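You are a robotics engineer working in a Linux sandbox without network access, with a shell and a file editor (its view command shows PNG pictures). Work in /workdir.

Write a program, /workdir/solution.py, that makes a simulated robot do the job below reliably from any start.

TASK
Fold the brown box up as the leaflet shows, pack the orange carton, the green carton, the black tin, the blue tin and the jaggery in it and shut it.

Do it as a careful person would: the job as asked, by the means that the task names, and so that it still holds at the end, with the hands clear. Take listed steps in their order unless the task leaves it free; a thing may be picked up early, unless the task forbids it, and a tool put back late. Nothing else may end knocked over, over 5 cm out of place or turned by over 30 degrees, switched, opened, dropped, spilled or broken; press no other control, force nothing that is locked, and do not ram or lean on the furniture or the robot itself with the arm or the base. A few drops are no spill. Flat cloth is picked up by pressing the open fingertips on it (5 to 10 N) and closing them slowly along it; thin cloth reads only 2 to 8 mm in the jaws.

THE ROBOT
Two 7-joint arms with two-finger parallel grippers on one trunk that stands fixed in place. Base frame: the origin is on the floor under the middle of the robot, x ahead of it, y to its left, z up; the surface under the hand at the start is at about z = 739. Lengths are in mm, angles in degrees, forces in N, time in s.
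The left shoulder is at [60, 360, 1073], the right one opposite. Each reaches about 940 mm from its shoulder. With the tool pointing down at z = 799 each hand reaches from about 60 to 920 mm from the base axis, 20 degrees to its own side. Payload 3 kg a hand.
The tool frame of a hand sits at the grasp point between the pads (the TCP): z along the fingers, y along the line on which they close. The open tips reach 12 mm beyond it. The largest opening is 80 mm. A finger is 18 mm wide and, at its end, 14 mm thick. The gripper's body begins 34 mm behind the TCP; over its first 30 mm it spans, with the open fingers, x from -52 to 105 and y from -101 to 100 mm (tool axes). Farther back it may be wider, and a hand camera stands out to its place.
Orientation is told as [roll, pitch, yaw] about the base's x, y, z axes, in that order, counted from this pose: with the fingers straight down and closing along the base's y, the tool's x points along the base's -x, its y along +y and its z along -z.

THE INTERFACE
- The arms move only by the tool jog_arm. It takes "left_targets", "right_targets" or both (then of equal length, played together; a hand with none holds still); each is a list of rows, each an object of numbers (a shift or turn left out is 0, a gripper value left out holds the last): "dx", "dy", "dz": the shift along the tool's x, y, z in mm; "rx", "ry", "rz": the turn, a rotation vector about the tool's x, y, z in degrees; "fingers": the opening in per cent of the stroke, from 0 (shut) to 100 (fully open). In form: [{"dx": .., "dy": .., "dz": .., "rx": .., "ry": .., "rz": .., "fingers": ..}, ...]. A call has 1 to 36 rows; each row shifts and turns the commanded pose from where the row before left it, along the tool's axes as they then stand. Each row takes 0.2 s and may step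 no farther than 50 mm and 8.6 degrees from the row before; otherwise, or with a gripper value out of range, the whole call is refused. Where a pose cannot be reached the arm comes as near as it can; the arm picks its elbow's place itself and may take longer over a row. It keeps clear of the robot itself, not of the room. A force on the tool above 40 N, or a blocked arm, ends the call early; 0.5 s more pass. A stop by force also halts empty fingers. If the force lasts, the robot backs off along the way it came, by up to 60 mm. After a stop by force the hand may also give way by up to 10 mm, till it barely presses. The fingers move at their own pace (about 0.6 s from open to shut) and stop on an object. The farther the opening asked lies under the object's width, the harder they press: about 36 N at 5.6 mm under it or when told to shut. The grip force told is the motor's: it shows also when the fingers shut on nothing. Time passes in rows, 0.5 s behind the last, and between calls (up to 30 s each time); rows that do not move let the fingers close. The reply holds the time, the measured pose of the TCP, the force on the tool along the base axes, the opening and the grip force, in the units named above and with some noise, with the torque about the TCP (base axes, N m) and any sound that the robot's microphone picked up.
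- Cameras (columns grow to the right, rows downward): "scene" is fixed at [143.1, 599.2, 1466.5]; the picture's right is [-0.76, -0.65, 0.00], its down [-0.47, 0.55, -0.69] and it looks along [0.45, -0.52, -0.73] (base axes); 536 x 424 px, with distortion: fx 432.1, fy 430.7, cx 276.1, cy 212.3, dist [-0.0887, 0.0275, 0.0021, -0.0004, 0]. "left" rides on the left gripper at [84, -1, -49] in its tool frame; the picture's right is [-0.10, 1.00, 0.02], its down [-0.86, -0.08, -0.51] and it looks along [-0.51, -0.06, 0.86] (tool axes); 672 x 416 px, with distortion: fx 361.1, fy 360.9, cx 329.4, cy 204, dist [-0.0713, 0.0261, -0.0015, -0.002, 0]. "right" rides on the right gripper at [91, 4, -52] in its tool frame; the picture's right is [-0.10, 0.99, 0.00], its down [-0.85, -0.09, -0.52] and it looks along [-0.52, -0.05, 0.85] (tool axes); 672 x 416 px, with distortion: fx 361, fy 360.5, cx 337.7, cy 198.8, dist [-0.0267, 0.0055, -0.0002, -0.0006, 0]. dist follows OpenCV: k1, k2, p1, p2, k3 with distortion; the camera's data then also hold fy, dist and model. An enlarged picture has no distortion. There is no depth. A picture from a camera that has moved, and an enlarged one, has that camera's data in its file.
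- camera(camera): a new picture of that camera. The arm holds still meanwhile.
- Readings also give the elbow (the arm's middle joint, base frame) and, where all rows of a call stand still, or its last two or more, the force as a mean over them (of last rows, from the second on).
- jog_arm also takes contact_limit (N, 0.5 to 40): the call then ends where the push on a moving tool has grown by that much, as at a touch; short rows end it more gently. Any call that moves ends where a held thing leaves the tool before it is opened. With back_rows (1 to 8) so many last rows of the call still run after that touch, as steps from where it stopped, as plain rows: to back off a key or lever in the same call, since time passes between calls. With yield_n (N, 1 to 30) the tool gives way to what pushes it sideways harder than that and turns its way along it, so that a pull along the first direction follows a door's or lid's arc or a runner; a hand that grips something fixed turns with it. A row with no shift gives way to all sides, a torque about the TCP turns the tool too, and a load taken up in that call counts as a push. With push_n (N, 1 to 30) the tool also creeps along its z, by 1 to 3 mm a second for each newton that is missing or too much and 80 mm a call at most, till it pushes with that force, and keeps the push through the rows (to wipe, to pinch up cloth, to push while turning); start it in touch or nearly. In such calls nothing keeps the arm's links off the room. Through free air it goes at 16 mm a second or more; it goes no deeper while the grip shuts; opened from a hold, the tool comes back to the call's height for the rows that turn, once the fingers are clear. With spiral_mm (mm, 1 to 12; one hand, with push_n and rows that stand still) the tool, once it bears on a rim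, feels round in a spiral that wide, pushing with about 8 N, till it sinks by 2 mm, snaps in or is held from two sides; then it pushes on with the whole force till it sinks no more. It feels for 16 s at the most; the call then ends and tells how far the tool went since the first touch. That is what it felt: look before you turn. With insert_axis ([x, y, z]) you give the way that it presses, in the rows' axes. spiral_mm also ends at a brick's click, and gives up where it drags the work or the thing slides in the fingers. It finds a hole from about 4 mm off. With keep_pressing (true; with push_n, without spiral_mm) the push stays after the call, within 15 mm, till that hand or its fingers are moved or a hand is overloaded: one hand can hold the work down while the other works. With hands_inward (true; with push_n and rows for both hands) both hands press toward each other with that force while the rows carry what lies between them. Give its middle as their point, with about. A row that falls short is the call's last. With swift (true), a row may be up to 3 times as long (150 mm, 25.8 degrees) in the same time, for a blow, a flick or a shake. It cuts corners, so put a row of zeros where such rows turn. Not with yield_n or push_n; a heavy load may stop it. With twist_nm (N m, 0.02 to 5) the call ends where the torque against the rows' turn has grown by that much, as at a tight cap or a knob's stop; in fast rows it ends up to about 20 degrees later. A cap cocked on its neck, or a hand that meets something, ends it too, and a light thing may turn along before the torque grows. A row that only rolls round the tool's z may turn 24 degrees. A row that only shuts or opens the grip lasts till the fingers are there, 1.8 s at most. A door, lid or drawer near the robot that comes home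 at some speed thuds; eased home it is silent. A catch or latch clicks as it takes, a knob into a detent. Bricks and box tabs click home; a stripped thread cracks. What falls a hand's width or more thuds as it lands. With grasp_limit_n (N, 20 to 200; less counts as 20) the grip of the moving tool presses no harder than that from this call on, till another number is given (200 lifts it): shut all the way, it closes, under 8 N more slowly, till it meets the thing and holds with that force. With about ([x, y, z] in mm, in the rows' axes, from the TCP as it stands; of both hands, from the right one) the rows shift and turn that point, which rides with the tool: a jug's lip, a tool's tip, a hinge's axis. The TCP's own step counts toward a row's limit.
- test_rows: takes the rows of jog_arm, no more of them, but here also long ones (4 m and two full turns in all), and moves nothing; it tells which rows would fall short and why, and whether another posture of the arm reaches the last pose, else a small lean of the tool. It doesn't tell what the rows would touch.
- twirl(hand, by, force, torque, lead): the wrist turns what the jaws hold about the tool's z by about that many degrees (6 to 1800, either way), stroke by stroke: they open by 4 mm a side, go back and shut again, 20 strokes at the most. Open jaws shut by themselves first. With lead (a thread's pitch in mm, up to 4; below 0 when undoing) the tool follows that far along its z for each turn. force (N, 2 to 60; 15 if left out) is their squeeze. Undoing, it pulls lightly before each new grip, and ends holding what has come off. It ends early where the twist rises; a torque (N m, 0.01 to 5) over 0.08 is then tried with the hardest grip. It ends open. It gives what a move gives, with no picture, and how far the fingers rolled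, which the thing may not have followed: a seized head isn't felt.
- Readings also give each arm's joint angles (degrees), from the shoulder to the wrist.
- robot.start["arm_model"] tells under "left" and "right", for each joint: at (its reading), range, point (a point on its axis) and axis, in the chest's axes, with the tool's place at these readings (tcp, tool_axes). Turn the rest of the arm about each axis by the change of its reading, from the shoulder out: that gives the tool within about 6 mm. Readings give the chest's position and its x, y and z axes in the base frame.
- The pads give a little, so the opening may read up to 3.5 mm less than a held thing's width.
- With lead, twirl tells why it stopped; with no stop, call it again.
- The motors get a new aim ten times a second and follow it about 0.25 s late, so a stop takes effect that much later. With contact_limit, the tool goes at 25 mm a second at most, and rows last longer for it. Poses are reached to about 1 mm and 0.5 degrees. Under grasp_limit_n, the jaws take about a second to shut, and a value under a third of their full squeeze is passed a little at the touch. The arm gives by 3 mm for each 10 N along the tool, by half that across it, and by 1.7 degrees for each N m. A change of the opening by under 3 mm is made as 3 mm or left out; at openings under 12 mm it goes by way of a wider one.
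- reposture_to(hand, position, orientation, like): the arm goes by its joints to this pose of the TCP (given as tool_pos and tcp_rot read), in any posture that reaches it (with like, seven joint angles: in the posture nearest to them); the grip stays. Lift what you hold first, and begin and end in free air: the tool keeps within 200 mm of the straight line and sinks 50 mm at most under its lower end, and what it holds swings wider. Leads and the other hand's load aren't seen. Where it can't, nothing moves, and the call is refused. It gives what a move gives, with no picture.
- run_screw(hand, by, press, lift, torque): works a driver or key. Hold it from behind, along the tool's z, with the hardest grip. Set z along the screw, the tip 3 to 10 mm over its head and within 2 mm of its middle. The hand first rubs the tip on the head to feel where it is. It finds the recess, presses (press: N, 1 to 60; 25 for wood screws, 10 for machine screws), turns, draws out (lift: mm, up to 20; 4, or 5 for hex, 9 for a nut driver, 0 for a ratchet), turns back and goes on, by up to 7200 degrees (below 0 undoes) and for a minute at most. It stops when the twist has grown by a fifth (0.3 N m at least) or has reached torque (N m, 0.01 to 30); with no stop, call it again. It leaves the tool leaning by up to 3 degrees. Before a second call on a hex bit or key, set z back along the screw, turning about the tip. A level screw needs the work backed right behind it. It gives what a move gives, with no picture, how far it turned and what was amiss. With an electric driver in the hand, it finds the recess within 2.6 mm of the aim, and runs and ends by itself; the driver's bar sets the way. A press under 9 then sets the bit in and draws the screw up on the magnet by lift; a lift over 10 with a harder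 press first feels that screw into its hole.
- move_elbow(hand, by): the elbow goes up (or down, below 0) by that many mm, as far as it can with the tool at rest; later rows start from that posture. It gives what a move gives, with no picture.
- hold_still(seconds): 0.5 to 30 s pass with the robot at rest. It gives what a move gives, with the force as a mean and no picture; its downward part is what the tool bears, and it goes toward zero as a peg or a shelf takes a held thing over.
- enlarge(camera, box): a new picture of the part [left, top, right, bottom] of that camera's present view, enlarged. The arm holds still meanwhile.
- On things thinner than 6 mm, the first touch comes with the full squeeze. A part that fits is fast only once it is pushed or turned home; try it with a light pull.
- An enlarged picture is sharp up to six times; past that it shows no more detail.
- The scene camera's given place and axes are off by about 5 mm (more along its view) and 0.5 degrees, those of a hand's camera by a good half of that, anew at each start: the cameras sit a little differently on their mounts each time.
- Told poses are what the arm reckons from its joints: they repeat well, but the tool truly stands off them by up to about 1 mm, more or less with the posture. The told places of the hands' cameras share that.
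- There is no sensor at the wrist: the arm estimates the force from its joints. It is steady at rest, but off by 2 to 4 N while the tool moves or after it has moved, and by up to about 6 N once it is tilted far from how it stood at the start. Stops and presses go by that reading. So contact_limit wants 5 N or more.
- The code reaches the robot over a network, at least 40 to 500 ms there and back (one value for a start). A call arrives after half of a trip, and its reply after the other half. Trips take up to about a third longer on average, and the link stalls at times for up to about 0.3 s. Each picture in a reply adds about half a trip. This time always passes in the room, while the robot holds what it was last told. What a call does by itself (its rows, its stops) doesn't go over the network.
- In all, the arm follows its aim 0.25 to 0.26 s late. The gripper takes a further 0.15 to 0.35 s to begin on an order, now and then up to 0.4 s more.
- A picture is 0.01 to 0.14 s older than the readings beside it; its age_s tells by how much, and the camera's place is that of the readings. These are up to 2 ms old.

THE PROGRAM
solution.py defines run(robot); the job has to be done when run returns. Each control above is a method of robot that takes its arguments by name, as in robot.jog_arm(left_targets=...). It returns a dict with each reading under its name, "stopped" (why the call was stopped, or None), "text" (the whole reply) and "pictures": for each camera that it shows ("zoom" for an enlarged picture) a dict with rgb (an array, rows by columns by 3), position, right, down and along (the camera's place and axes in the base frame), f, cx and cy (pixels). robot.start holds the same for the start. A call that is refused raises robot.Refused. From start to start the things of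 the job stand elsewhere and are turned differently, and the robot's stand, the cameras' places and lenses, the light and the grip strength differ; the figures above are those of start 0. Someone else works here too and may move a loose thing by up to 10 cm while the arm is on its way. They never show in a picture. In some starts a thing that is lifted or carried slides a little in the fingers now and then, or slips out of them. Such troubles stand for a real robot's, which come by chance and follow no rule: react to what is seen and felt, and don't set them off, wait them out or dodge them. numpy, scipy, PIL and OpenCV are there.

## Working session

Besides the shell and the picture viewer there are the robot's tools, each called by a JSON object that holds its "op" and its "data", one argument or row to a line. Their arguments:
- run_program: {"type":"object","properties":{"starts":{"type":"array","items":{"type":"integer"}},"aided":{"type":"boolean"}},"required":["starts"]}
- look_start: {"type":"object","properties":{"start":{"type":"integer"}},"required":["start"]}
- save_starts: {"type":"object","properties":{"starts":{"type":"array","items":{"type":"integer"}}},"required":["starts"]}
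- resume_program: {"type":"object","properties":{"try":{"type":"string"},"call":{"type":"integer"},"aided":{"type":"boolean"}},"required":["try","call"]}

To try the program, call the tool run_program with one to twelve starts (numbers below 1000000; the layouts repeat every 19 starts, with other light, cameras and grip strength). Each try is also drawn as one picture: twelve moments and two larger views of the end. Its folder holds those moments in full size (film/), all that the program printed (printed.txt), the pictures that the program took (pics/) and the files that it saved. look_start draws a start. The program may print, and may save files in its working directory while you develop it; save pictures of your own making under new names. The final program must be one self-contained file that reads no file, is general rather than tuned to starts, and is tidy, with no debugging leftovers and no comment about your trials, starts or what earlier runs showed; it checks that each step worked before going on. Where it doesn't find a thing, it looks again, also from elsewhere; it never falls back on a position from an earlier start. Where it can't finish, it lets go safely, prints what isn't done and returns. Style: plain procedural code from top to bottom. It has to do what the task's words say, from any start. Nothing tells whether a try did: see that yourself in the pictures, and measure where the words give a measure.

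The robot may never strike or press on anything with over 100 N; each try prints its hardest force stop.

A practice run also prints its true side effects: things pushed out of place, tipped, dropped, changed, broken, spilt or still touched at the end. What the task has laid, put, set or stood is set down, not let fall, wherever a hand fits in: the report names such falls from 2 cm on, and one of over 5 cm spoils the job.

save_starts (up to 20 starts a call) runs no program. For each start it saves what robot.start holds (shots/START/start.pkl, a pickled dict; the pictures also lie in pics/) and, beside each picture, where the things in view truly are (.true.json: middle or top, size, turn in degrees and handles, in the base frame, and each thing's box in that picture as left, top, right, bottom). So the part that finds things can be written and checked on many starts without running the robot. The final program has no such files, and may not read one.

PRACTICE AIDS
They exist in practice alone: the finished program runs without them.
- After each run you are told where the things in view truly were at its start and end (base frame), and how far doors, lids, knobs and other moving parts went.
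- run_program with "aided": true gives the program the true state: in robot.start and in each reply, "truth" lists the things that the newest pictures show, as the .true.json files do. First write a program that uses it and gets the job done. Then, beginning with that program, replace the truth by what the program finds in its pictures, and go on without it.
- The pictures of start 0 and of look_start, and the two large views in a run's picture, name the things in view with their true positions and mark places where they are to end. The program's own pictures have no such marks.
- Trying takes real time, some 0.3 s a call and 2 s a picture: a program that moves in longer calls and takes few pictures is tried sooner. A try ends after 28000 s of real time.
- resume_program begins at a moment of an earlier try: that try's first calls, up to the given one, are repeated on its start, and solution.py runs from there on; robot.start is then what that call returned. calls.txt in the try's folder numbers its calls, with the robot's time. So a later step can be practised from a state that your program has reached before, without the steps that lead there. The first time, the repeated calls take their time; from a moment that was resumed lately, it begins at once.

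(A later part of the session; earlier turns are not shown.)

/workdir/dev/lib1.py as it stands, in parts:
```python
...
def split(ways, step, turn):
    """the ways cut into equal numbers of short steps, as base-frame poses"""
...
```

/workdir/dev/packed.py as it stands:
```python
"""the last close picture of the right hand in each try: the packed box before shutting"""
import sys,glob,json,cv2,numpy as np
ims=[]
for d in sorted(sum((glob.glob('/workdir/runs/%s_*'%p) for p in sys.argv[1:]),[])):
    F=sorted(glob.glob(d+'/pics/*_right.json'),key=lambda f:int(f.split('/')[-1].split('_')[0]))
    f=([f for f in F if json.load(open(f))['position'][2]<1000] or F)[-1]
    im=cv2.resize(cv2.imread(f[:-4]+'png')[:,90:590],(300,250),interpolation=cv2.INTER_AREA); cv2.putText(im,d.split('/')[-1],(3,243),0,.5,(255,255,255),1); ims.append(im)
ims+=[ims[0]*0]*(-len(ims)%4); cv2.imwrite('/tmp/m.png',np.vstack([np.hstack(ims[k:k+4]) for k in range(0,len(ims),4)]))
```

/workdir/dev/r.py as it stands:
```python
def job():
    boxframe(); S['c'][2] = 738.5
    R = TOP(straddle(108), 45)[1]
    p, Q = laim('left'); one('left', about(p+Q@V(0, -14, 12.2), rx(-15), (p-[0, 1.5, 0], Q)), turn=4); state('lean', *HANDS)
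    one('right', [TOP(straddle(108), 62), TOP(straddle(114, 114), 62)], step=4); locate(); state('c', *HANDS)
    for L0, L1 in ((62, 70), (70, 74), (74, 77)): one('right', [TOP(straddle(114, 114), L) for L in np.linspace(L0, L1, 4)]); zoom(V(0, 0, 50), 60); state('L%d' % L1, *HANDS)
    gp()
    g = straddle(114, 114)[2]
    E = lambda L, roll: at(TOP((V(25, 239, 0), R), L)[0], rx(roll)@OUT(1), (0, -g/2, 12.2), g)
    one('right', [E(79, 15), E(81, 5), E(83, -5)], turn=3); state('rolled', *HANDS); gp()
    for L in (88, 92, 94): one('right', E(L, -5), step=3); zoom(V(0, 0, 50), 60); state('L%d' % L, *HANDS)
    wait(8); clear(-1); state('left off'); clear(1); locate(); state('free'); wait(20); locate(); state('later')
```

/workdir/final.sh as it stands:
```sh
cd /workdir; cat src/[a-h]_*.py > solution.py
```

```bash
cd /workdir && : > src/r.py && sh final.sh && python dev/lint.py && cp solution.py dev/final_116.py && diff dev/final_111.py solution.py; grep -nE "open\(|pickle|DBG|print\(" solution.py
```

```text
unused ['run']
undefined? s top
1493 lines, longest 146 blank runs 0
284,285c284,285
<     """Sets down what is held and draws both hands back out of the work, the one that pinches the card last."""
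<     for s in sorted(HAND, key=lambda s: -reading(s, 'opening')):
---
>     """Sets down what is held and draws both hands back out of the work, the one that holds the card down or pinches it last."""
>     for s in sorted(HAND, key=lambda s: (1 < reading(s, 'opening') < 8, -measured(s)[0][2])):
722a723,726
>     # An edge with wood between it and the robot belongs to a thing on the table.
>     wood = np.ma.median(plans[:, grid[..., 0] > state['origin'][0]], axis=1)
>     wooden = (np.abs(plans - wood[:, None, None]) * (0.5, 1, 1)).sum(axis=-1).max(axis=0).filled(1) < 0.2
>     brink = np.interp(contrast, (0.06, 0.2), (1, 3)) * np.interp(wooden.cumsum(axis=1), (3, 8), (2, 1))
725c729
<     place, axes = max(lines, key=lambda line: np.clip(map_value(contrast, line[0] + along * line[1][:, 1]), 0.1, 0.4).sum())
---
>     place, axes = max(lines, key=lambda line: map_value(brink, line[0] + along * line[1][:, 1]).sum())
1132a1137,1141
> def remoteness():
>     """From 0 to 1, how far the left arm has to stretch to get behind the lid."""
>     return np.interp(-spot_in_box(shoulder(LEFT))[1], (420, 520), (0, 1))
> 
> 
1134,1135c1143,1145
<     """Two fingertips side by side outside the front or the back wall, with the hand leaning away from the box."""
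<     return at((x, end * y, z), rx(-35 if end > 0 else 18) @ rz(-end * 90) @ DOWN, (-9, 0, TIP), 70)
---
>     """Two fingertips side by side outside the front or the back wall, with the hand leaning away from the box and the other arm."""
>     lean = rx(-35) if end == BACK else ry(12 * remoteness()) @ rx(18)
>     return at((x, end * y, z), lean @ rz(-end * 90) @ DOWN, (-9, 0, TIP), 70)
1139c1149
<     """The shut fingers of the left hand across the outside of the lid, with the wrist kept off the table."""
---
>     """The shut fingers of the left hand across the outside of the lid, with the wrist kept off the table and within reach."""
1142,1143c1152,1154
<     place = on_lid(at((-x - 100 * sind(lean), 250, -behind), DOWN), wall, lid)[0]
<     return at(place, ry(lean) @ on_lid(beside_lid(LEFT, 0, 0, 0), 70)[1], (0, 0, TIP), 0)
---
>     slant = remoteness() * np.interp(wall, (50, 75), (1, 0)) * np.interp(x, (52, 130), (12, 18))
>     place = on_lid(at((-x - 100 * sind(max(lean, slant)), 250, -behind), DOWN), wall, lid)[0]
>     return at(place, rz(slant) @ ry(lean) @ on_lid(beside_lid(LEFT, 0, 0, 0), 70)[1], (0, 0, TIP), 0)
1195c1206
<     way = 22 - min(inside_edge(s * 93, -81) for s in HAND)
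---
>     way = min(22 - min(inside_edge(s * 93, -81) for s in HAND), 60)
1488:        print('The box is folded, packed and shut.')
1490:        print(f"Not done: {', '.join(stages)} ({trouble}).")
```

{"op": "run_program", "data": {
  "starts": [184,150,178,162,160,157,147,145,144,142,139,137]
}}

```text
start 184: the program ran to its end; ended at 1150 s after 523 calls; force stops 0; side effects: none; picture: runs/116_start184/film.png
truly, at the start (base frame, mm): brown box middle [605.0, 253.0, 733.0], turned 56.0 degrees; orange carton middle [835.0, -233.0, 750.0], turned 84.0 degrees; brown box inside top [604.0, 254.0, 735.0], turned 56.0 degrees; green carton middle [713.0, -264.0, 750.0], turned 114.0 degrees; black tin middle [813.0, -123.0, 750.0], turned 73.0 degrees; blue tin middle [703.0, -188.0, 750.0], turned 149.0 degrees; jaggery middle [738.0, -74.0, 750.0], turned 44.0 degrees; brown box left side middle [540.0, 156.0, 733.0], turned to 0.0 degrees (shut 90.0, open 0.0); brown box left back ear middle [454.0, 214.0, 733.0], turned to 0.0 degrees (shut 90.0, open 0.0); brown box left front ear middle [627.0, 97.0, 733.0], turned to -0.0 degrees (shut 90.0, open 0.0); brown box back wall middle [519.0, 311.0, 733.0], turned to -0.0 degrees (shut 90.0, open 0.0); brown box front wall middle [692.0, 194.0, 733.0], turned to -0.0 degrees (shut 90.0, open 0.0); brown box left lid wing middle [375.0, 280.0, 733.0], turned to 0.0 degrees (shut 90.0, open 0.0); brown box wall top middle [715.0, 179.0, 733.0], turned to -0.0 degrees (shut 90.0, open 0.0); brown box inner wall middle [739.0, 163.0, 733.0], turned to 0.0 degrees (shut 90.0, open 0.0); brown box lid middle [437.0, 366.0, 733.0], turned to -0.0 degrees (shut 90.0, open 0.0)
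truly, at the end (base frame, mm): brown box left lid wing middle [538.0, 250.0, 763.0], turned to 93.1 degrees (shut 90.0, open 0.0); brown box right lid wing middle [576.0, 82.0, 763.0], turned to 91.2 degrees (shut 90.0, open 0.0); brown box left side middle [533.0, 254.0, 758.0], turned to 90.5 degrees (shut 90.0, open 0.0); brown box right side middle [573.0, 76.0, 758.0], turned to 90.6 degrees (shut 90.0, open 0.0); brown box lid middle [560.0, 167.0, 783.0], turned to 93.0 degrees (shut 90.0, open 0.0); brown box back wall middle [631.0, 183.0, 758.0], turned to 87.5 degrees (shut 90.0, open 0.0); brown box wall top middle [479.0, 148.0, 784.0], turned to 81.1 degrees (shut 90.0, open 0.0); brown box lid flap middle [487.0, 150.0, 761.0], turned to 86.7 degrees (shut 90.0, open 0.0); brown box inner wall middle [483.0, 149.0, 760.0], turned to 98.0 degrees (shut 90.0, open 0.0); brown box front wall middle [476.0, 148.0, 758.0], turned to 89.5 degrees (shut 90.0, open 0.0); remedy board middle [754.0, -169.0, 736.0], turned -163.0 degrees
truly, parts that move: brown box left side turns from 90 (shut) to 0 (open) degrees: 0 at the start, 0 to 155.4 on the way, 90.5 at the end; brown box left back ear turns from 90 (shut) to 0 (open) degrees: 0 at the start, -61 to 157.5 on the way, 89.5 at the end; brown box left front ear turns from 90 (shut) to 0 (open) degrees: -0 at the start, -61 to 154.1 on the way, 89.6 at the end; brown box back wall turns from 90 (shut) to 0 (open) degrees: -0 at the start, -2.1 to 90.6 on the way, 87.5 at the end; brown box front wall turns from 90 (shut) to 0 (open) degrees: -0 at the start, -0 to 90.6 on the way, 89.5 at the end; brown box left lid wing turns from 90 (shut) to 0 (open) degrees: 0 at the start, -0.2 to 163.3 on the way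, 93.1 at the end; brown box wall top turns from 90 (shut) to 0 (open) degrees: -0 at the start, -0 to 98.4 on the way, 81.1 at the end; brown box inner wall turns from 90 (shut) to 0 (open) degrees: 0 at the start, 0 to 109.1 on the way, 98 at the end
The box is folded, packed and shut.

start 150: the program ran to its end; ended at 1176 s after 512 calls; force stops 0; side effects: none; picture: runs/116_start150/film.png
truly, at the start (base frame, mm): brown box middle [589.0, 205.0, 746.0], turned -102.0 degrees; orange carton middle [617.0, -193.0, 762.0], turned -96.0 degrees; brown box inside top [591.0, 204.0, 747.0], turned -102.0 degrees; green carton middle [539.0, -198.0, 762.0], turned -75.0 degrees; black tin middle [533.0, -89.0, 763.0], turned -23.0 degrees; blue tin middle [626.0, -89.0, 763.0], turned 32.0 degrees; jaggery middle [556.0, -31.0, 763.0], turned 14.0 degrees; remedy board middle [567.0, -115.0, 748.0], turned -173.0 degrees; brown box front wall middle [487.0, 226.0, 746.0], turned to -0.0 degrees (shut 90.0, open 0.0); brown box left side middle [614.0, 319.0, 746.0], turned to 0.0 degrees (shut 90.0, open 0.0); brown box wall top middle [460.0, 232.0, 746.0], turned to -0.0 degrees (shut 90.0, open 0.0); brown box left front ear middle [511.0, 341.0, 746.0], turned to -0.0 degrees (shut 90.0, open 0.0); brown box inner wall middle [432.0, 238.0, 746.0], turned to -0.0 degrees (shut 90.0, open 0.0); brown box back wall middle [691.0, 183.0, 746.0], turned to -0.0 degrees (shut 90.0, open 0.0); brown box right side middle [565.0, 91.0, 746.0], turned to 0.0 degrees (shut 90.0, open 0.0); brown box right front ear middle [462.0, 113.0, 746.0], turned to -0.0 degrees (shut 90.0, open 0.0)
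truly, at the end (base frame, mm): brown box left lid wing middle [567.0, 284.0, 776.0], turned to 91.3 degrees (shut 90.0, open 0.0); brown box right lid wing middle [576.0, 112.0, 776.0], turned to 94.5 degrees (shut 90.0, open 0.0); brown box left side middle [563.0, 289.0, 771.0], turned to 90.5 degrees (shut 90.0, open 0.0); brown box right side middle [573.0, 106.0, 771.0], turned to 90.5 degrees (shut 90.0, open 0.0); brown box left back ear middle [641.0, 265.0, 770.0], turned to 89.5 degrees (shut 90.0, open 0.0); brown box lid middle [575.0, 198.0, 796.0], turned to 92.5 degrees (shut 90.0, open 0.0); brown box back wall middle [648.0, 202.0, 771.0], turned to 87.5 degrees (shut 90.0, open 0.0); brown box wall top middle [492.0, 193.0, 796.0], turned to 81.1 degrees (shut 90.0, open 0.0); brown box lid flap middle [500.0, 194.0, 775.0], turned to 87.1 degrees (shut 90.0, open 0.0); brown box inner wall middle [496.0, 194.0, 772.0], turned to 98.0 degrees (shut 90.0, open 0.0); brown box front wall middle [489.0, 193.0, 771.0], turned to 89.5 degrees (shut 90.0, open 0.0); remedy board middle [567.0, -115.0, 748.0], turned -173.0 degrees
truly, parts that move: brown box front wall turns from 90 (shut) to 0 (open) degrees: -0 at the start, -0 to 90.6 on the way, 89.5 at the end; brown box left side turns from 90 (shut) to 0 (open) degrees: 0 at the start, 0 to 155.2 on the way, 90.5 at the end; brown box wall top turns from 90 (shut) to 0 (open) degrees: -0 at the start, -0.3 to 98.3 on the way, 81.1 at the end; brown box left front ear turns from 90 (shut) to 0 (open) degrees: -0 at the start, -60.4 to 153.3 on the way, 89.6 at the end; brown box inner wall turns from 90 (shut) to 0 (open) degrees: -0 at the start, -0 to 108.2 on the way, 98 at the end; brown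 box back wall turns from 90 (shut) to 0 (open) degrees: -0 at the start, -2 to 90.6 on the way, 87.5 at the end; brown box right side turns from 90 (shut) to 0 (open) degrees: 0 at the start, 0 to 153.2 on the way, 90.5 at the end; brown box right front ear turns from 90 (shut) to 0 (open) degrees: -0 at the start, -53.8 to 153 on the way, 89.6 at the end
The box is folded, packed and shut.

start 178: the program ran to its end; ended at 1020 s after 512 calls; force stops 0; side effects: none; picture: runs/116_start178/film.png
truly, at the start (base frame, mm): brown box middle [591.0, 204.0, 743.0], turned -131.0 degrees; orange carton middle [540.0, -14.0, 759.0], turned 35.0 degrees; brown box inside top [592.0, 203.0, 745.0], turned -131.0 degrees; green carton middle [502.0, -117.0, 759.0], turned -95.0 degrees; black tin middle [608.0, -76.0, 759.0], turned -3.0 degrees; blue tin middle [563.0, -151.0, 759.0], turned -91.0 degrees; jaggery middle [640.0, -197.0, 759.0], turned -54.0 degrees; remedy board middle [583.0, -128.0, 745.0], turned 50.0 degrees; brown box right front ear middle [435.0, 186.0, 743.0], turned to -0.0 degrees (shut 90.0, open 0.0); brown box right side middle [514.0, 117.0, 743.0], turned to 0.0 degrees (shut 90.0, open 0.0); yellow towel middle [381.0, -411.0, 762.0], its own corners [[377.0, -523.0, 743.0], [439.0, -481.0, 756.0], [358.0, -276.0, 743.0], [392.0, -491.0, 785.0]], 18% lying open; brown box front wall middle [512.0, 273.0, 743.0], turned to -0.0 degrees (shut 90.0, open 0.0); brown box wall top middle [491.0, 292.0, 743.0], turned to -0.0 degrees (shut 90.0, open 0.0); brown box inner wall middle [470.0, 310.0, 743.0], turned to -0.0 degrees (shut 90.0, open 0.0); brown box right back ear middle [592.0, 48.0, 743.0],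 turned to 0.0 degrees (shut 90.0, open 0.0); brown box back wall middle [669.0, 136.0, 743.0], turned to -0.0 degrees (shut 90.0, open 0.0)
truly, at the end (base frame, mm): brown box right lid wing middle [562.0, 113.0, 773.0], turned to 94.9 degrees (shut 90.0, open 0.0); brown box left lid wing middle [548.0, 284.0, 773.0], turned to 93.2 degrees (shut 90.0, open 0.0); brown box right side middle [559.0, 107.0, 768.0], turned to 90.5 degrees (shut 90.0, open 0.0); brown box left side middle [544.0, 289.0, 768.0], turned to 90.6 degrees (shut 90.0, open 0.0); brown box lid middle [558.0, 199.0, 792.0], turned to 93.1 degrees (shut 90.0, open 0.0); brown box back wall middle [631.0, 204.0, 768.0], turned to 87.5 degrees (shut 90.0, open 0.0); brown box wall top middle [475.0, 192.0, 794.0], turned to 81.5 degrees (shut 90.0, open 0.0); brown box lid flap middle [484.0, 192.0, 771.0], turned to 86.6 degrees (shut 90.0, open 0.0); brown box inner wall middle [479.0, 192.0, 770.0], turned to 97.6 degrees (shut 90.0, open 0.0); brown box front wall middle [472.0, 192.0, 768.0], turned to 89.5 degrees (shut 90.0, open 0.0); remedy board middle [583.0, -128.0, 745.0], turned 50.0 degrees
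truly, parts that move: brown box right front ear turns from 90 (shut) to 0 (open) degrees: -0 at the start, -55.4 to 153.6 on the way, 89.6 at the end; brown box right side turns from 90 (shut) to 0 (open) degrees: 0 at the start, 0 to 153.7 on the way, 90.5 at the end; brown box front wall turns from 90 (shut) to 0 (open) degrees: -0 at the start, -0 to 90.6 on the way, 89.5 at the end; brown box wall top turns from 90 (shut) to 0 (open) degrees: -0 at the start, -0.2 to 98.3 on the way, 81.5 at the end; brown box inner wall turns from 90 (shut) to 0 (open) degrees: -0 at the start, -0 to 109.2 on the way, 97.6 at the end; brown box right back ear turns from 90 (shut) to 0 (open) degrees: 0 at the start, -55.4 to 157.9 on the way, 89.5 at the end; brown box back wall turns from 90 (shut) to 0 (open) degrees: -0 at the start, -1.9 to 90.6 on the way, 87.5 at the end; brown box left front ear turns from 90 (shut) to 0 (open) degrees: -0 at the start, -59.8 to 153.7 on the way, 89.6 at the end
The box is folded, packed and shut.

start 162: the program ran to its end; ended at 1209 s after 526 calls; force stops 0; side effects: none; picture: runs/116_start162/film.png
truly, at the start (base frame, mm): brown box middle [497.0, 96.0, 742.0], turned -54.0 degrees; orange carton middle [565.0, -157.0, 758.0], turned -22.0 degrees; brown box inside top [498.0, 97.0, 744.0], turned -54.0 degrees; green carton middle [650.0, -213.0, 758.0], turned -37.0 degrees; black tin middle [642.0, -322.0, 758.0], turned 122.0 degrees; blue tin middle [526.0, -292.0, 758.0], turned 32.0 degrees; jaggery middle [550.0, -375.0, 758.0], turned -29.0 degrees; brown box front wall middle [412.0, 35.0, 742.0], turned to -0.0 degrees (shut 90.0, open 0.0); brown box wall top middle [389.0, 19.0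, 742.0], turned to -0.0 degrees (shut 90.0, open 0.0); brown box right side middle [565.0, 1.0, 742.0], turned to 0.0 degrees (shut 90.0, open 0.0); brown box right front ear middle [480.0, -60.0, 742.0], turned to -0.0 degrees (shut 90.0, open 0.0); brown box inner wall middle [367.0, 2.0, 742.0], turned to -0.0 degrees (shut 90.0, open 0.0); brown box back wall middle [582.0, 157.0, 742.0], turned to -0.0 degrees (shut 90.0, open 0.0); brown box left side middle [429.0, 191.0, 742.0], turned to 0.0 degrees (shut 90.0, open 0.0); brown box left front ear middle [344.0, 129.0, 742.0], turned to -0.0 degrees (shut 90.0, open 0.0); brown box right back ear middle [649.0, 62.0, 742.0], turned to 0.0 degrees (shut 90.0, open 0.0)
truly, at the end (base frame, mm): brown box right lid wing middle [467.0, 69.0, 773.0], turned to 96.1 degrees (shut 90.0, open 0.0); brown box left lid wing middle [424.0, 234.0, 773.0], turned to 91.9 degrees (shut 90.0, open 0.0); brown box right side middle [464.0, 61.0, 767.0], turned to 90.7 degrees (shut 90.0, open 0.0); brown box left side middle [419.0, 238.0, 767.0], turned to 90.2 degrees (shut 90.0, open 0.0); brown box lid middle [449.0, 152.0, 792.0], turned to 92.8 degrees (shut 90.0, open 0.0); brown box back wall middle [519.0, 170.0, 767.0], turned to 87.5 degrees (shut 90.0, open 0.0); brown box wall top middle [368.0, 131.0, 793.0], turned to 81.0 degrees (shut 90.0, open 0.0); brown box lid flap middle [376.0, 133.0, 771.0], turned to 86.9 degrees (shut 90.0, open 0.0); brown box inner wall middle [372.0, 132.0, 769.0], turned to 98.0 degrees (shut 90.0, open 0.0); brown box front wall middle [365.0, 130.0, 767.0], turned to 89.5 degrees (shut 90.0, open 0.0); remedy leaflet middle [882.0, 79.0, 873.0], turned -94.0 degrees;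 remedy board middle [598.0, -275.0, 744.0], turned -16.0 degrees
truly, parts that move: brown box front wall turns from 90 (shut) to 0 (open) degrees: -0 at the start, -0 to 90.5 on the way, 89.5 at the end; brown box wall top turns from 90 (shut) to 0 (open) degrees: -0 at the start, -0.2 to 98.2 on the way, 81 at the end; brown box right side turns from 90 (shut) to 0 (open) degrees: 0 at the start, 0 to 153.4 on the way, 90.7 at the end; brown box right front ear turns from 90 (shut) to 0 (open) degrees: -0 at the start, -54.4 to 152.4 on the way, 89.6 at the end; brown box inner wall turns from 90 (shut) to 0 (open) degrees: -0 at the start, -0 to 109.1 on the way, 98 at the end; brown box back wall turns from 90 (shut) to 0 (open) degrees: -0 at the start, -2.2 to 90.6 on the way, 87.5 at the end; brown box left side turns from 90 (shut) to 0 (open) degrees: 0 at the start, 0 to 155.7 on the way, 90.2 at the end; brown box left front ear turns from 90 (shut) to 0 (open) degrees: -0 at the start, -62.1 to 155.5 on the way, 89.6 at the end
The box is folded, packed and shut.

start 160: the program ran to its end; ended at 1112 s after 509 calls; force stops 0; side effects: none; picture: runs/116_start160/film.png
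truly, at the start (base frame, mm): brown box middle [629.0, 204.0, 747.0], turned -61.0 degrees; orange carton middle [533.0, -94.0, 764.0], turned -177.0 degrees; brown box inside top [630.0, 205.0, 749.0], turned -61.0 degrees; green carton middle [544.0, -178.0, 764.0], turned -9.0 degrees; black tin middle [625.0, -191.0, 764.0], turned -55.0 degrees; blue tin middle [614.0, -111.0, 764.0], turned -180.0 degrees; jaggery middle [682.0, -146.0, 764.0], turned 78.0 degrees; brown box left side middle [572.0, 306.0, 747.0], turned to 0.0 degrees (shut 90.0, open 0.0); brown box front wall middle [537.0, 154.0, 747.0], turned to -0.0 degrees (shut 90.0, open 0.0); brown box left front ear middle [480.0, 255.0, 747.0], turned to -0.0 degrees (shut 90.0, open 0.0); brown box wall top middle [513.0, 140.0, 747.0], turned to -0.0 degrees (shut 90.0, open 0.0); brown box left back ear middle [663.0, 357.0, 747.0], turned to 0.0 degrees (shut 90.0, open 0.0); brown box back wall middle [720.0, 255.0, 747.0], turned to -0.0 degrees (shut 90.0, open 0.0); brown box inner wall middle [488.0, 126.0, 747.0], turned to -0.0 degrees (shut 90.0, open 0.0); brown box right side middle [685.0, 102.0, 747.0], turned to 0.0 degrees (shut 90.0, open 0.0); brown box right front ear middle [594.0, 52.0, 747.0], turned to -0.0 degrees (shut 90.0, open 0.0)
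truly, at the end (base frame, mm): brown box right lid wing middle [518.0, 63.0, 777.0], turned to 96.0 degrees (shut 90.0, open 0.0); brown box left lid wing middle [476.0, 228.0, 777.0], turned to 95.3 degrees (shut 90.0, open 0.0); brown box right side middle [515.0, 56.0, 772.0], turned to 90.5 degrees (shut 90.0, open 0.0); brown box left side middle [471.0, 232.0, 772.0], turned to 91.5 degrees (shut 90.0, open 0.0); brown box lid middle [500.0, 146.0, 796.0], turned to 93.2 degrees (shut 90.0, open 0.0); brown box back wall middle [571.0, 164.0, 772.0], turned to 87.5 degrees (shut 90.0, open 0.0); brown box wall top middle [419.0, 126.0, 798.0], turned to 81.2 degrees (shut 90.0, open 0.0); brown box lid flap middle [427.0, 128.0, 775.0], turned to 86.5 degrees (shut 90.0, open 0.0); brown box inner wall middle [423.0, 127.0, 774.0], turned to 97.9 degrees (shut 90.0, open 0.0); brown box front wall middle [416.0, 125.0, 772.0], turned to 89.5 degrees (shut 90.0, open 0.0); remedy board middle [608.0, -131.0, 750.0], turned 95.0 degrees
truly, parts that move: brown box left side turns from 90 (shut) to 0 (open) degrees: 0 at the start, 0 to 156.8 on the way, 91.5 at the end; brown box front wall turns from 90 (shut) to 0 (open) degrees: -0 at the start, -0.6 to 90.8 on the way, 89.5 at the end; brown box left front ear turns from 90 (shut) to 0 (open) degrees: -0 at the start, -64.6 to 156.1 on the way, 89.6 at the end; brown box wall top turns from 90 (shut) to 0 (open) degrees: -0 at the start, -0.3 to 98.3 on the way, 81.2 at the end; brown box left back ear turns from 90 (shut) to 0 (open) degrees: 0 at the start, -65.5 to 158.3 on the way, 89.5 at the end; brown box back wall turns from 90 (shut) to 0 (open) degrees: -0 at the start, -1.9 to 90.6 on the way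, 87.5 at the end; brown box inner wall turns from 90 (shut) to 0 (open) degrees: -0 at the start, -0 to 109 on the way, 97.9 at the end; brown box right side turns from 90 (shut) to 0 (open) degrees: 0 at the start, 0 to 155 on the way, 90.5 at the end
The box is folded, packed and shut.

start 157: the program ran to its end; ended at 984 s after 505 calls; force stops 0; side effects: none; picture: runs/116_start157/film.png
truly, at the start (base frame, mm): brown box middle [405.0, 227.0, 744.0], turned -55.0 degrees; orange carton middle [591.0, -13.0, 761.0], turned -137.0 degrees; brown box inside top [406.0, 228.0, 745.0], turned -55.0 degrees; green carton middle [488.0, 5.0, 761.0], turned -163.0 degrees; black tin middle [492.0, -72.0, 761.0], turned 141.0 degrees; blue tin middle [605.0, -114.0, 761.0], turned -65.0 degrees; jaggery middle [570.0, -170.0, 761.0], turned 2.0 degrees; remedy board middle [552.0, -88.0, 747.0], turned 2.0 degrees; brown box back wall middle [490.0, 287.0, 744.0], turned to -0.0 degrees (shut 90.0, open 0.0); yellow towel middle [512.0, -467.0, 763.0], its own corners [[556.0, -570.0, 743.0], [594.0, -506.0, 757.0], [434.0, -355.0, 743.0], [556.0, -534.0, 785.0]], 18% lying open; brown box right side middle [472.0, 132.0, 744.0], turned to 0.0 degrees (shut 90.0, open 0.0); brown box right back ear middle [557.0, 192.0, 744.0], turned to 0.0 degrees (shut 90.0, open 0.0); brown box left side middle [337.0, 322.0, 744.0], turned to 0.0 degrees (shut 90.0, open 0.0); brown box left back ear middle [422.0, 382.0, 744.0], turned to 0.0 degrees (shut 90.0, open 0.0); brown box lid middle [570.0, 345.0, 744.0], turned to 0.0 degrees (shut 90.0, open 0.0); brown box front wall middle [320.0, 166.0, 744.0], turned to -0.0 degrees (shut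 90.0, open 0.0)
truly, at the end (base frame, mm): brown box left lid wing middle [414.0, 296.0, 774.0], turned to 93.1 degrees (shut 90.0, open 0.0); brown box right lid wing middle [453.0, 130.0, 774.0], turned to 97.0 degrees (shut 90.0, open 0.0); brown box left side middle [409.0, 301.0, 769.0], turned to 91.0 degrees (shut 90.0, open 0.0); brown box right side middle [451.0, 123.0, 769.0], turned to 90.2 degrees (shut 90.0, open 0.0); brown box lid middle [437.0, 214.0, 794.0], turned to 92.7 degrees (shut 90.0, open 0.0); brown box back wall middle [508.0, 230.0, 769.0], turned to 87.5 degrees (shut 90.0, open 0.0); brown box wall top middle [356.0, 195.0, 794.0], turned to 81.1 degrees (shut 90.0, open 0.0); brown box lid flap middle [364.0, 196.0, 773.0], turned to 87.0 degrees (shut 90.0, open 0.0); brown box inner wall middle [360.0, 195.0, 770.0], turned to 97.9 degrees (shut 90.0, open 0.0); brown box front wall middle [353.0, 194.0, 769.0], turned to 89.5 degrees (shut 90.0, open 0.0); remedy board middle [552.0, -88.0, 747.0], turned 2.0 degrees
truly, parts that move: brown box back wall turns from 90 (shut) to 0 (open) degrees: -0 at the start, -2.4 to 90.6 on the way, 87.5 at the end; brown box right side turns from 90 (shut) to 0 (open) degrees: 0 at the start, 0 to 152.7 on the way, 90.2 at the end; brown box right back ear turns from 90 (shut) to 0 (open) degrees: 0 at the start, -51.9 to 158.7 on the way, 89.5 at the end; brown box left side turns from 90 (shut) to 0 (open) degrees: 0 at the start, 0 to 156 on the way, 91 at the end; brown box left back ear turns from 90 (shut) to 0 (open) degrees: 0 at the start, -62.9 to 158.2 on the way, 89.5 at the end; brown box lid turns from 90 (shut) to 0 (open) degrees: 0 at the start, -0.2 to 92.7 on the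 way, 92.7 at the end; brown box front wall turns from 90 (shut) to 0 (open) degrees: -0 at the start, -0 to 90.6 on the way, 89.5 at the end; brown box right front ear turns from 90 (shut) to 0 (open) degrees: -0 at the start, -52 to 153.7 on the way, 89.6 at the end
The box is folded, packed and shut.

start 147: the program ran to its end; ended at 1218 s after 552 calls; force stops 1, the hardest at 40 N; side effects: none; picture: runs/116_start147/film.png
truly, at the start (base frame, mm): brown box middle [425.0, 259.0, 732.0], turned -63.0 degrees; orange carton middle [761.0, -77.0, 750.0], turned 134.0 degrees; brown box inside top [427.0, 260.0, 734.0], turned -63.0 degrees; green carton middle [694.0, -167.0, 750.0], turned -170.0 degrees; black tin middle [655.0, -53.0, 750.0], turned -152.0 degrees; blue tin middle [621.0, -155.0, 750.0], turned 123.0 degrees; jaggery middle [575.0, -45.0, 750.0], turned -89.0 degrees; remedy board middle [655.0, -102.0, 735.0], turned -119.0 degrees; brown box back wall middle [518.0, 307.0, 732.0], turned to -0.0 degrees (shut 90.0, open 0.0); brown box lid middle [606.0, 353.0, 732.0], turned to 0.0 degrees (shut 90.0, open 0.0); brown box right lid wing middle [657.0, 260.0, 732.0], turned to 0.0 degrees (shut 90.0, open 0.0); brown box right back ear middle [571.0, 204.0, 732.0], turned to 0.0 degrees (shut 90.0, open 0.0); brown box left lid wing middle [559.0, 448.0, 732.0], turned to 0.0 degrees (shut 90.0, open 0.0); brown box left back ear middle [464.0, 410.0, 732.0], turned to 0.0 degrees (shut 90.0, open 0.0); yellow towel middle [523.0, -494.0, 752.0], its own corners [[565.0, -598.0, 732.0], [604.0, -534.0, 746.0], [446.0, -381.0, 732.0], [565.0, -562.0, 774.0]], 18% lying open; brown box lid flap middle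 [689.0, 396.0, 732.0], turned to 0.0 degrees (shut 90.0, open 0.0)
truly, at the end (base frame, mm): brown box right lid wing middle [464.0, 101.0, 762.0], turned to 95.3 degrees (shut 90.0, open 0.0); brown box left lid wing middle [418.0, 267.0, 762.0], turned to 90.1 degrees (shut 90.0, open 0.0); brown box right side middle [461.0, 94.0, 758.0], turned to 90.7 degrees (shut 90.0, open 0.0); brown box left side middle [413.0, 270.0, 758.0], turned to 91.3 degrees (shut 90.0, open 0.0); brown box lid middle [444.0, 184.0, 781.0], turned to 93.4 degrees (shut 90.0, open 0.0); brown box back wall middle [514.0, 203.0, 758.0], turned to 87.5 degrees (shut 90.0, open 0.0); brown box wall top middle [364.0, 162.0, 783.0], turned to 80.8 degrees (shut 90.0, open 0.0); brown box lid flap middle [372.0, 164.0, 760.0], turned to 86.4 degrees (shut 90.0, open 0.0); brown box inner wall middle [367.0, 163.0, 759.0], turned to 98.3 degrees (shut 90.0, open 0.0); brown box front wall middle [361.0, 161.0, 758.0], turned to 89.5 degrees (shut 90.0, open 0.0); remedy board middle [655.0, -102.0, 735.0], turned -119.0 degrees
truly, parts that move: brown box back wall turns from 90 (shut) to 0 (open) degrees: -0 at the start, -11.3 to 90.6 on the way, 87.5 at the end; brown box lid turns from 90 (shut) to 0 (open) degrees: 0 at the start, -0.1 to 93.4 on the way, 93.4 at the end; brown box right lid wing turns from 90 (shut) to 0 (open) degrees: 0 at the start, 0 to 162.9 on the way, 95.3 at the end; brown box right back ear turns from 90 (shut) to 0 (open) degrees: 0 at the start, -60.1 to 158.2 on the way, 89.5 at the end; brown box left lid wing turns from 90 (shut) to 0 (open) degrees: 0 at the start, -1.5 to 163.1 on the way, 90.1 at the end; brown box left back ear turns from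 90 (shut) to 0 (open) degrees: 0 at the start, -61.4 to 160.4 on the way, 89.5 at the end; brown box lid flap turns from 90 (shut) to 0 (open) degrees: 0 at the start, 0 to 115 on the way, 86.4 at the end; brown box left side turns from 90 (shut) to 0 (open) degrees: 0 at the start, 0 to 155.5 on the way, 91.3 at the end
The box is folded, packed and shut.

start 145: the program ran to its end; ended at 1243 s after 554 calls; force stops 2, the hardest at 40 N; side effects: none; picture: runs/116_start145/film.png
truly, at the start (base frame, mm): brown box middle [377.0, 214.0, 741.0], turned -84.0 degrees; orange carton middle [575.0, -14.0, 757.0], turned 39.0 degrees; brown box inside top [379.0, 215.0, 742.0], turned -84.0 degrees; green carton middle [553.0, -85.0, 757.0], turned -19.0 degrees; black tin middle [678.0, -39.0, 757.0], turned -42.0 degrees; blue tin middle [657.0, -131.0, 757.0], turned 137.0 degrees; jaggery middle [750.0, -61.0, 758.0], turned -63.0 degrees; remedy board middle [652.0, -69.0, 743.0], turned 84.0 degrees; brown box left lid wing middle [572.0, 341.0, 741.0], turned to 0.0 degrees (shut 90.0, open 0.0); brown box lid middle [580.0, 235.0, 741.0], turned to 0.0 degrees (shut 90.0, open 0.0); brown box lid flap middle [674.0, 245.0, 741.0], turned to 0.0 degrees (shut 90.0, open 0.0); brown box left back ear middle [469.0, 341.0, 741.0], turned to 0.0 degrees (shut 90.0, open 0.0); brown box back wall middle [481.0, 225.0, 741.0], turned to -0.0 degrees (shut 90.0, open 0.0); brown box right lid wing middle [594.0, 130.0, 741.0], turned to 0.0 degrees (shut 90.0, open 0.0); remedy leaflet middle [912.0, 310.0, 872.0], turned -83.0 degrees; brown box left side middle [366.0, 330.0, 741.0], turned to 0.0 degrees (shut 90.0, open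 0.0)
truly, at the end (base frame, mm): brown box right lid wing middle [472.0, 114.0, 772.0], turned to 97.2 degrees (shut 90.0, open 0.0); brown box left lid wing middle [426.0, 278.0, 771.0], turned to 94.2 degrees (shut 90.0, open 0.0); brown box right side middle [470.0, 107.0, 766.0], turned to 90.8 degrees (shut 90.0, open 0.0); brown box left side middle [421.0, 282.0, 766.0], turned to 90.5 degrees (shut 90.0, open 0.0); brown box lid middle [452.0, 197.0, 791.0], turned to 92.6 degrees (shut 90.0, open 0.0); brown box back wall middle [523.0, 217.0, 766.0], turned to 87.5 degrees (shut 90.0, open 0.0); brown box wall top middle [372.0, 174.0, 791.0], turned to 81.0 degrees (shut 90.0, open 0.0); brown box lid flap middle [380.0, 176.0, 770.0], turned to 87.1 degrees (shut 90.0, open 0.0); brown box inner wall middle [376.0, 175.0, 767.0], turned to 98.1 degrees (shut 90.0, open 0.0); brown box front wall middle [369.0, 173.0, 766.0], turned to 89.5 degrees (shut 90.0, open 0.0); remedy board middle [652.0, -69.0, 743.0], turned 84.0 degrees
truly, parts that move: brown box left lid wing turns from 90 (shut) to 0 (open) degrees: 0 at the start, -0.6 to 164.4 on the way, 94.2 at the end; brown box lid turns from 90 (shut) to 0 (open) degrees: 0 at the start, -0.2 to 92.6 on the way, 92.6 at the end; brown box lid flap turns from 90 (shut) to 0 (open) degrees: 0 at the start, 0 to 112.8 on the way, 87.1 at the end; brown box left back ear turns from 90 (shut) to 0 (open) degrees: 0 at the start, -63.7 to 158.6 on the way, 89.5 at the end; brown box back wall turns from 90 (shut) to 0 (open) degrees: -0 at the start, -2 to 90.6 on the way, 87.5 at the end; brown box right lid wing turns from 90 (shut) to 0 (open) degrees: 0 at the start, 0 to 164.7 on the way, 97.2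 at the end; brown box left side turns from 90 (shut) to 0 (open) degrees: 0 at the start, 0 to 156.2 on the way, 90.5 at the end; brown box right side turns from 90 (shut) to 0 (open) degrees: 0 at the start, 0 to 154.5 on the way, 90.8 at the end
The box is folded, packed and shut.

start 144: the program ran to its end; ended at 991 s after 501 calls; force stops 0; side effects: none; picture: runs/116_start144/film.png
truly, at the start (base frame, mm): brown box middle [446.0, 121.0, 742.0], turned -82.0 degrees; orange carton middle [510.0, -311.0, 758.0], turned 173.0 degrees; brown box inside top [447.0, 122.0, 743.0], turned -82.0 degrees; green carton middle [564.0, -244.0, 758.0], turned -41.0 degrees; black tin middle [508.0, -160.0, 758.0], turned -57.0 degrees; blue tin middle [465.0, -234.0, 758.0], turned 94.0 degrees; jaggery middle [438.0, -156.0, 759.0], turned 126.0 degrees; remedy board middle [500.0, -202.0, 744.0], turned -146.0 degrees; brown box lid middle [647.0, 151.0, 742.0], turned to 0.0 degrees (shut 90.0, open 0.0); yellow towel middle [419.0, -559.0, 761.0], its own corners [[447.0, -666.0, 741.0], [494.0, -609.0, 755.0], [358.0, -436.0, 741.0], [452.0, -631.0, 783.0]], 18% lying open; brown box left lid wing middle [635.0, 256.0, 742.0], turned to 0.0 degrees (shut 90.0, open 0.0); brown box lid flap middle [740.0, 164.0, 742.0], turned to 0.0 degrees (shut 90.0, open 0.0); brown box back wall middle [549.0, 136.0, 742.0], turned to -0.0 degrees (shut 90.0, open 0.0); brown box left back ear middle [532.0, 252.0, 742.0], turned to 0.0 degrees (shut 90.0, open 0.0); remedy leaflet middle [929.0, 229.0, 873.0], turned -90.0 degrees; brown box right lid wing middle [665.0, 46.0, 742.0], turned to 0.0 degrees (shut 90.0, open 0.0)
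truly, at the end (base frame, mm): brown box right lid wing middle [487.0, 62.0, 773.0], turned to 95.6 degrees (shut 90.0, open 0.0); brown box left lid wing middle [453.0, 229.0, 772.0], turned to 93.1 degrees (shut 90.0, open 0.0); brown box right side middle [485.0, 55.0, 767.0], turned to 90.5 degrees (shut 90.0, open 0.0); brown box left side middle [449.0, 233.0, 767.0], turned to 91.4 degrees (shut 90.0, open 0.0); brown box lid middle [474.0, 146.0, 792.0], turned to 92.7 degrees (shut 90.0, open 0.0); brown box back wall middle [545.0, 160.0, 767.0], turned to 87.5 degrees (shut 90.0, open 0.0); brown box wall top middle [392.0, 129.0, 792.0], turned to 81.4 degrees (shut 90.0, open 0.0); brown box lid flap middle [400.0, 131.0, 771.0], turned to 87.0 degrees (shut 90.0, open 0.0); brown box inner wall middle [396.0, 130.0, 768.0], turned to 97.7 degrees (shut 90.0, open 0.0); brown box front wall middle [389.0, 129.0, 767.0], turned to 89.5 degrees (shut 90.0, open 0.0); remedy board middle [500.0, -202.0, 744.0], turned -146.0 degrees
truly, parts that move: brown box lid turns from 90 (shut) to 0 (open) degrees: 0 at the start, 0 to 92.7 on the way, 92.7 at the end; brown box left lid wing turns from 90 (shut) to 0 (open) degrees: 0 at the start, -0.2 to 162.1 on the way, 93.1 at the end; brown box lid flap turns from 90 (shut) to 0 (open) degrees: 0 at the start, 0 to 113.1 on the way, 87 at the end; brown box back wall turns from 90 (shut) to 0 (open) degrees: -0 at the start, -1.9 to 90.6 on the way, 87.5 at the end; brown box left back ear turns from 90 (shut) to 0 (open) degrees: 0 at the start, -60.2 to 159.5 on the way, 89.5 at the end; brown box right lid wing turns from 90 (shut) to 0 (open) degrees: 0 at the start, 0 to 162.5 on the way, 95.6 at the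 end; brown box right side turns from 90 (shut) to 0 (open) degrees: 0 at the start, 0 to 154.7 on the way, 90.5 at the end; brown box right front ear turns from 90 (shut) to 0 (open) degrees: -0 at the start, -58.6 to 154.2 on the way, 89.6 at the end
The box is folded, packed and shut.

start 142: the program ran to its end; ended at 1180 s after 586 calls; force stops 0; side effects: none; picture: runs/116_start142/film.png
truly, at the start (base frame, mm): brown box middle [524.0, 252.0, 750.0], turned 5.0 degrees; orange carton middle [645.0, -177.0, 766.0], turned 151.0 degrees; brown box inside top [524.0, 253.0, 752.0], turned 5.0 degrees; green carton middle [691.0, -114.0, 766.0], turned -116.0 degrees; black tin middle [635.0, -76.0, 767.0], turned 71.0 degrees; blue tin middle [574.0, -144.0, 767.0], turned -73.0 degrees; jaggery middle [549.0, -17.0, 767.0], turned -88.0 degrees; brown box front wall middle [533.0, 148.0, 750.0], turned to -0.0 degrees (shut 90.0, open 0.0); brown box wall top middle [535.0, 119.0, 750.0], turned to -0.0 degrees (shut 90.0, open 0.0); brown box inner wall middle [537.0, 91.0, 750.0], turned to -0.0 degrees (shut 90.0, open 0.0); brown box left front ear middle [417.0, 138.0, 750.0], turned to -0.0 degrees (shut 90.0, open 0.0); brown box left side middle [408.0, 242.0, 750.0], turned to 0.0 degrees (shut 90.0, open 0.0); brown box right front ear middle [649.0, 156.0, 750.0], turned to -0.0 degrees (shut 90.0, open 0.0); brown box right side middle [641.0, 261.0, 750.0], turned to 0.0 degrees (shut 90.0, open 0.0); brown box back wall middle [516.0, 355.0, 750.0], turned to -0.0 degrees (shut 90.0, open 0.0); brown box left back ear middle [400.0, 346.0, 750.0], turned to 0.0 degrees (shut 90.0, open 0.0)
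truly, at the end (base frame, mm): brown box right lid wing middle [447.0, 97.0, 781.0], turned to 96.4 degrees (shut 90.0, open 0.0); brown box left lid wing middle [404.0, 263.0, 781.0], turned to 93.6 degrees (shut 90.0, open 0.0); brown box right side middle [444.0, 90.0, 775.0], turned to 90.5 degrees (shut 90.0, open 0.0); brown box left side middle [399.0, 267.0, 775.0], turned to 89.3 degrees (shut 90.0, open 0.0); brown box lid middle [429.0, 180.0, 800.0], turned to 92.8 degrees (shut 90.0, open 0.0); brown box back wall middle [499.0, 198.0, 775.0], turned to 87.5 degrees (shut 90.0, open 0.0); brown box wall top middle [348.0, 160.0, 801.0], turned to 80.8 degrees (shut 90.0, open 0.0); brown box lid flap middle [356.0, 162.0, 779.0], turned to 86.9 degrees (shut 90.0, open 0.0); brown box inner wall middle [352.0, 161.0, 777.0], turned to 98.3 degrees (shut 90.0, open 0.0); brown box front wall middle [345.0, 159.0, 775.0], turned to 89.5 degrees (shut 90.0, open 0.0); remedy board middle [619.0, -98.0, 753.0], turned -130.0 degrees
truly, parts that move: brown box front wall turns from 90 (shut) to 0 (open) degrees: -0 at the start, -0 to 90.6 on the way, 89.5 at the end; brown box wall top turns from 90 (shut) to 0 (open) degrees: -0 at the start, -0 to 98.3 on the way, 80.8 at the end; brown box inner wall turns from 90 (shut) to 0 (open) degrees: -0 at the start, -0 to 109.1 on the way, 98.3 at the end; brown box left front ear turns from 90 (shut) to 0 (open) degrees: -0 at the start, -63.4 to 157.8 on the way, 89.6 at the end; brown box left side turns from 90 (shut) to 0 (open) degrees: 0 at the start, 0 to 156.4 on the way, 89.3 at the end; brown box right front ear turns from 90 (shut) to 0 (open) degrees: -0 at the start, -56 to 153.2 on the way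, 89.6 at the end; brown box right side turns from 90 (shut) to 0 (open) degrees: 0 at the start, 0 to 153.9 on the way, 90.5 at the end; brown box back wall turns from 90 (shut) to 0 (open) degrees: -0 at the start, -3.1 to 90.6 on the way, 87.5 at the end
The box is folded, packed and shut.

start 139: the program ran to its end; ended at 1130 s after 506 calls; force stops 0; side effects: none; picture: runs/116_start139/film.png
truly, at the start (base frame, mm): brown box middle [588.0, 180.0, 733.0], turned -26.0 degrees; orange carton middle [783.0, -147.0, 751.0], turned -25.0 degrees; brown box inside top [589.0, 181.0, 735.0], turned -26.0 degrees; green carton middle [682.0, -98.0, 751.0], turned 89.0 degrees; black tin middle [744.0, -213.0, 750.0], turned -128.0 degrees; blue tin middle [638.0, -166.0, 750.0], turned -64.0 degrees; jaggery middle [634.0, -265.0, 750.0], turned -178.0 degrees; remedy board middle [698.0, -191.0, 736.0], turned -28.0 degrees; brown box front wall middle [542.0, 86.0, 733.0], turned to -0.0 degrees (shut 90.0, open 0.0); brown box wall top middle [530.0, 61.0, 733.0], turned to -0.0 degrees (shut 90.0, open 0.0); brown box inner wall middle [517.0, 36.0, 733.0], turned to -0.0 degrees (shut 90.0, open 0.0); brown box left front ear middle [437.0, 137.0, 733.0], turned to -0.0 degrees (shut 90.0, open 0.0); brown box left side middle [483.0, 231.0, 733.0], turned to 0.0 degrees (shut 90.0, open 0.0); yellow towel middle [549.0, -555.0, 752.0], its own corners [[595.0, -656.0, 733.0], [631.0, -592.0, 746.0], [468.0, -444.0, 733.0], [594.0, -621.0, 775.0]], 18% lying open; brown box right front ear middle [646.0, 34.0, 733.0], turned to -0.0 degrees (shut 90.0, open 0.0); brown box right side middle [693.0, 128.0, 733.0], turned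 to 0.0 degrees (shut 90.0, open 0.0)
truly, at the end (base frame, mm): brown box right lid wing middle [504.0, 68.0, 764.0], turned to 96.6 degrees (shut 90.0, open 0.0); brown box left lid wing middle [461.0, 233.0, 764.0], turned to 92.7 degrees (shut 90.0, open 0.0); brown box right side middle [502.0, 60.0, 758.0], turned to 90.5 degrees (shut 90.0, open 0.0); brown box left side middle [456.0, 237.0, 758.0], turned to 90.9 degrees (shut 90.0, open 0.0); brown box lid middle [486.0, 151.0, 783.0], turned to 92.7 degrees (shut 90.0, open 0.0); brown box back wall middle [557.0, 169.0, 758.0], turned to 87.5 degrees (shut 90.0, open 0.0); brown box wall top middle [405.0, 130.0, 784.0], turned to 81.4 degrees (shut 90.0, open 0.0); brown box lid flap middle [413.0, 132.0, 762.0], turned to 87.0 degrees (shut 90.0, open 0.0); brown box inner wall middle [409.0, 131.0, 760.0], turned to 97.7 degrees (shut 90.0, open 0.0); brown box front wall middle [402.0, 129.0, 758.0], turned to 89.5 degrees (shut 90.0, open 0.0); remedy board middle [698.0, -191.0, 736.0], turned -28.0 degrees
truly, parts that move: brown box front wall turns from 90 (shut) to 0 (open) degrees: -0 at the start, -0 to 90.7 on the way, 89.5 at the end; brown box wall top turns from 90 (shut) to 0 (open) degrees: -0 at the start, -0 to 98.3 on the way, 81.4 at the end; brown box inner wall turns from 90 (shut) to 0 (open) degrees: -0 at the start, -0 to 109.2 on the way, 97.7 at the end; brown box left front ear turns from 90 (shut) to 0 (open) degrees: -0 at the start, -60.1 to 156 on the way, 89.6 at the end; brown box left side turns from 90 (shut) to 0 (open) degrees: 0 at the start, 0 to 155.1 on the way, 90.9 at the end; brown box right front ear turns from 90 (shut) to 0 (open) degrees: -0 at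 the start, -55.3 to 154.1 on the way, 89.6 at the end; brown box right side turns from 90 (shut) to 0 (open) degrees: 0 at the start, 0 to 153.7 on the way, 90.5 at the end; brown box left back ear turns from 90 (shut) to 0 (open) degrees: 0 at the start, -60 to 158.5 on the way, 89.5 at the end
The box is folded, packed and shut.

start 137: the program ran to its end; ended at 1022 s after 521 calls; force stops 0; side effects: none; picture: runs/116_start137/film.png
truly, at the start (base frame, mm): brown box middle [598.0, 171.0, 751.0], turned 26.0 degrees; orange carton middle [561.0, -263.0, 769.0], turned -28.0 degrees; brown box inside top [598.0, 173.0, 753.0], turned 26.0 degrees; green carton middle [633.0, -197.0, 769.0], turned -103.0 degrees; black tin middle [559.0, -141.0, 768.0], turned -98.0 degrees; blue tin middle [492.0, -206.0, 768.0], turned 117.0 degrees; jaggery middle [485.0, -113.0, 768.0], turned 13.0 degrees; brown box back wall middle [553.0, 265.0, 751.0], turned to -0.0 degrees (shut 90.0, open 0.0); brown box left back ear middle [448.0, 214.0, 751.0], turned to 0.0 degrees (shut 90.0, open 0.0); brown box left side middle [493.0, 120.0, 751.0], turned to 0.0 degrees (shut 90.0, open 0.0); brown box lid middle [509.0, 354.0, 751.0], turned to 0.0 degrees (shut 90.0, open 0.0); brown box left lid wing middle [413.0, 311.0, 751.0], turned to 0.0 degrees (shut 90.0, open 0.0); brown box right back ear middle [658.0, 315.0, 751.0], turned to 0.0 degrees (shut 90.0, open 0.0); brown box right side middle [703.0, 222.0, 751.0], turned to 0.0 degrees (shut 90.0, open 0.0); brown box front wall middle [644.0, 77.0, 751.0], turned to -0.0 degrees (shut 90.0, open 0.0); remedy board middle [543.0, -174.0, 754.0], turned -145.0 degrees
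truly, at the end (base frame, mm): brown box right lid wing middle [491.0, 72.0, 782.0], turned to 97.4 degrees (shut 90.0, open 0.0); brown box left lid wing middle [444.0, 237.0, 782.0], turned to 92.2 degrees (shut 90.0, open 0.0); brown box right side middle [489.0, 65.0, 777.0], turned to 90.7 degrees (shut 90.0, open 0.0); brown box left side middle [439.0, 240.0, 777.0], turned to 90.5 degrees (shut 90.0, open 0.0); brown box lid middle [471.0, 155.0, 801.0], turned to 92.7 degrees (shut 90.0, open 0.0); brown box back wall middle [541.0, 174.0, 777.0], turned to 87.5 degrees (shut 90.0, open 0.0); brown box wall top middle [391.0, 132.0, 802.0], turned to 80.5 degrees (shut 90.0, open 0.0); brown box lid flap middle [399.0, 134.0, 780.0], turned to 87.0 degrees (shut 90.0, open 0.0); brown box inner wall middle [394.0, 133.0, 778.0], turned to 98.6 degrees (shut 90.0, open 0.0); brown box front wall middle [387.0, 131.0, 777.0], turned to 89.5 degrees (shut 90.0, open 0.0); remedy board middle [543.0, -174.0, 754.0], turned -145.0 degrees
truly, parts that move: brown box back wall turns from 90 (shut) to 0 (open) degrees: -0 at the start, -2 to 90.6 on the way, 87.5 at the end; brown box left back ear turns from 90 (shut) to 0 (open) degrees: 0 at the start, -61.5 to 159.6 on the way, 89.5 at the end; brown box left side turns from 90 (shut) to 0 (open) degrees: 0 at the start, 0 to 155.5 on the way, 90.5 at the end; brown box lid turns from 90 (shut) to 0 (open) degrees: 0 at the start, -0.1 to 92.7 on the way, 92.7 at the end; brown box left lid wing turns from 90 (shut) to 0 (open) degrees: 0 at the start, -0.3 to 164.5 on the way, 92.2 at the end; brown box right back ear turns from 90 (shut) to 0 (open) degrees: 0 at the start, -56.1 to 158.6 on the way, 89.5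 at the end; brown box right side turns from 90 (shut) to 0 (open) degrees: 0 at the start, 0 to 153.9 on the way, 90.7 at the end; brown box front wall turns from 90 (shut) to 0 (open) degrees: -0 at the start, -0 to 90.6 on the way, 89.5 at the end
The box is folded, packed and shut.
```

```bash
cd /workdir && cmp solution.py dev/final_116.py && cmp solution.py runs/116_start184/solution.py && echo same && python dev/packed.py 116 && python - <<'E'
import glob,cv2,numpy as np
ims=[]
for d in sorted(glob.glob('/workdir/runs/116_*')):
    im=cv2.resize(cv2.imread(d+'/film.png')[600:,66:574],(318,250),interpolation=cv2.INTER_AREA); cv2.putText(im,d.split('/')[-1],(3,243),0,.5,(255,255,255),1); ims.append(im)
cv2.imwrite('/tmp/e.png',np.vstack([np.hstack(ims[k:k+4]) for k in range(0,12,4)]))
E
```

```text
same
```

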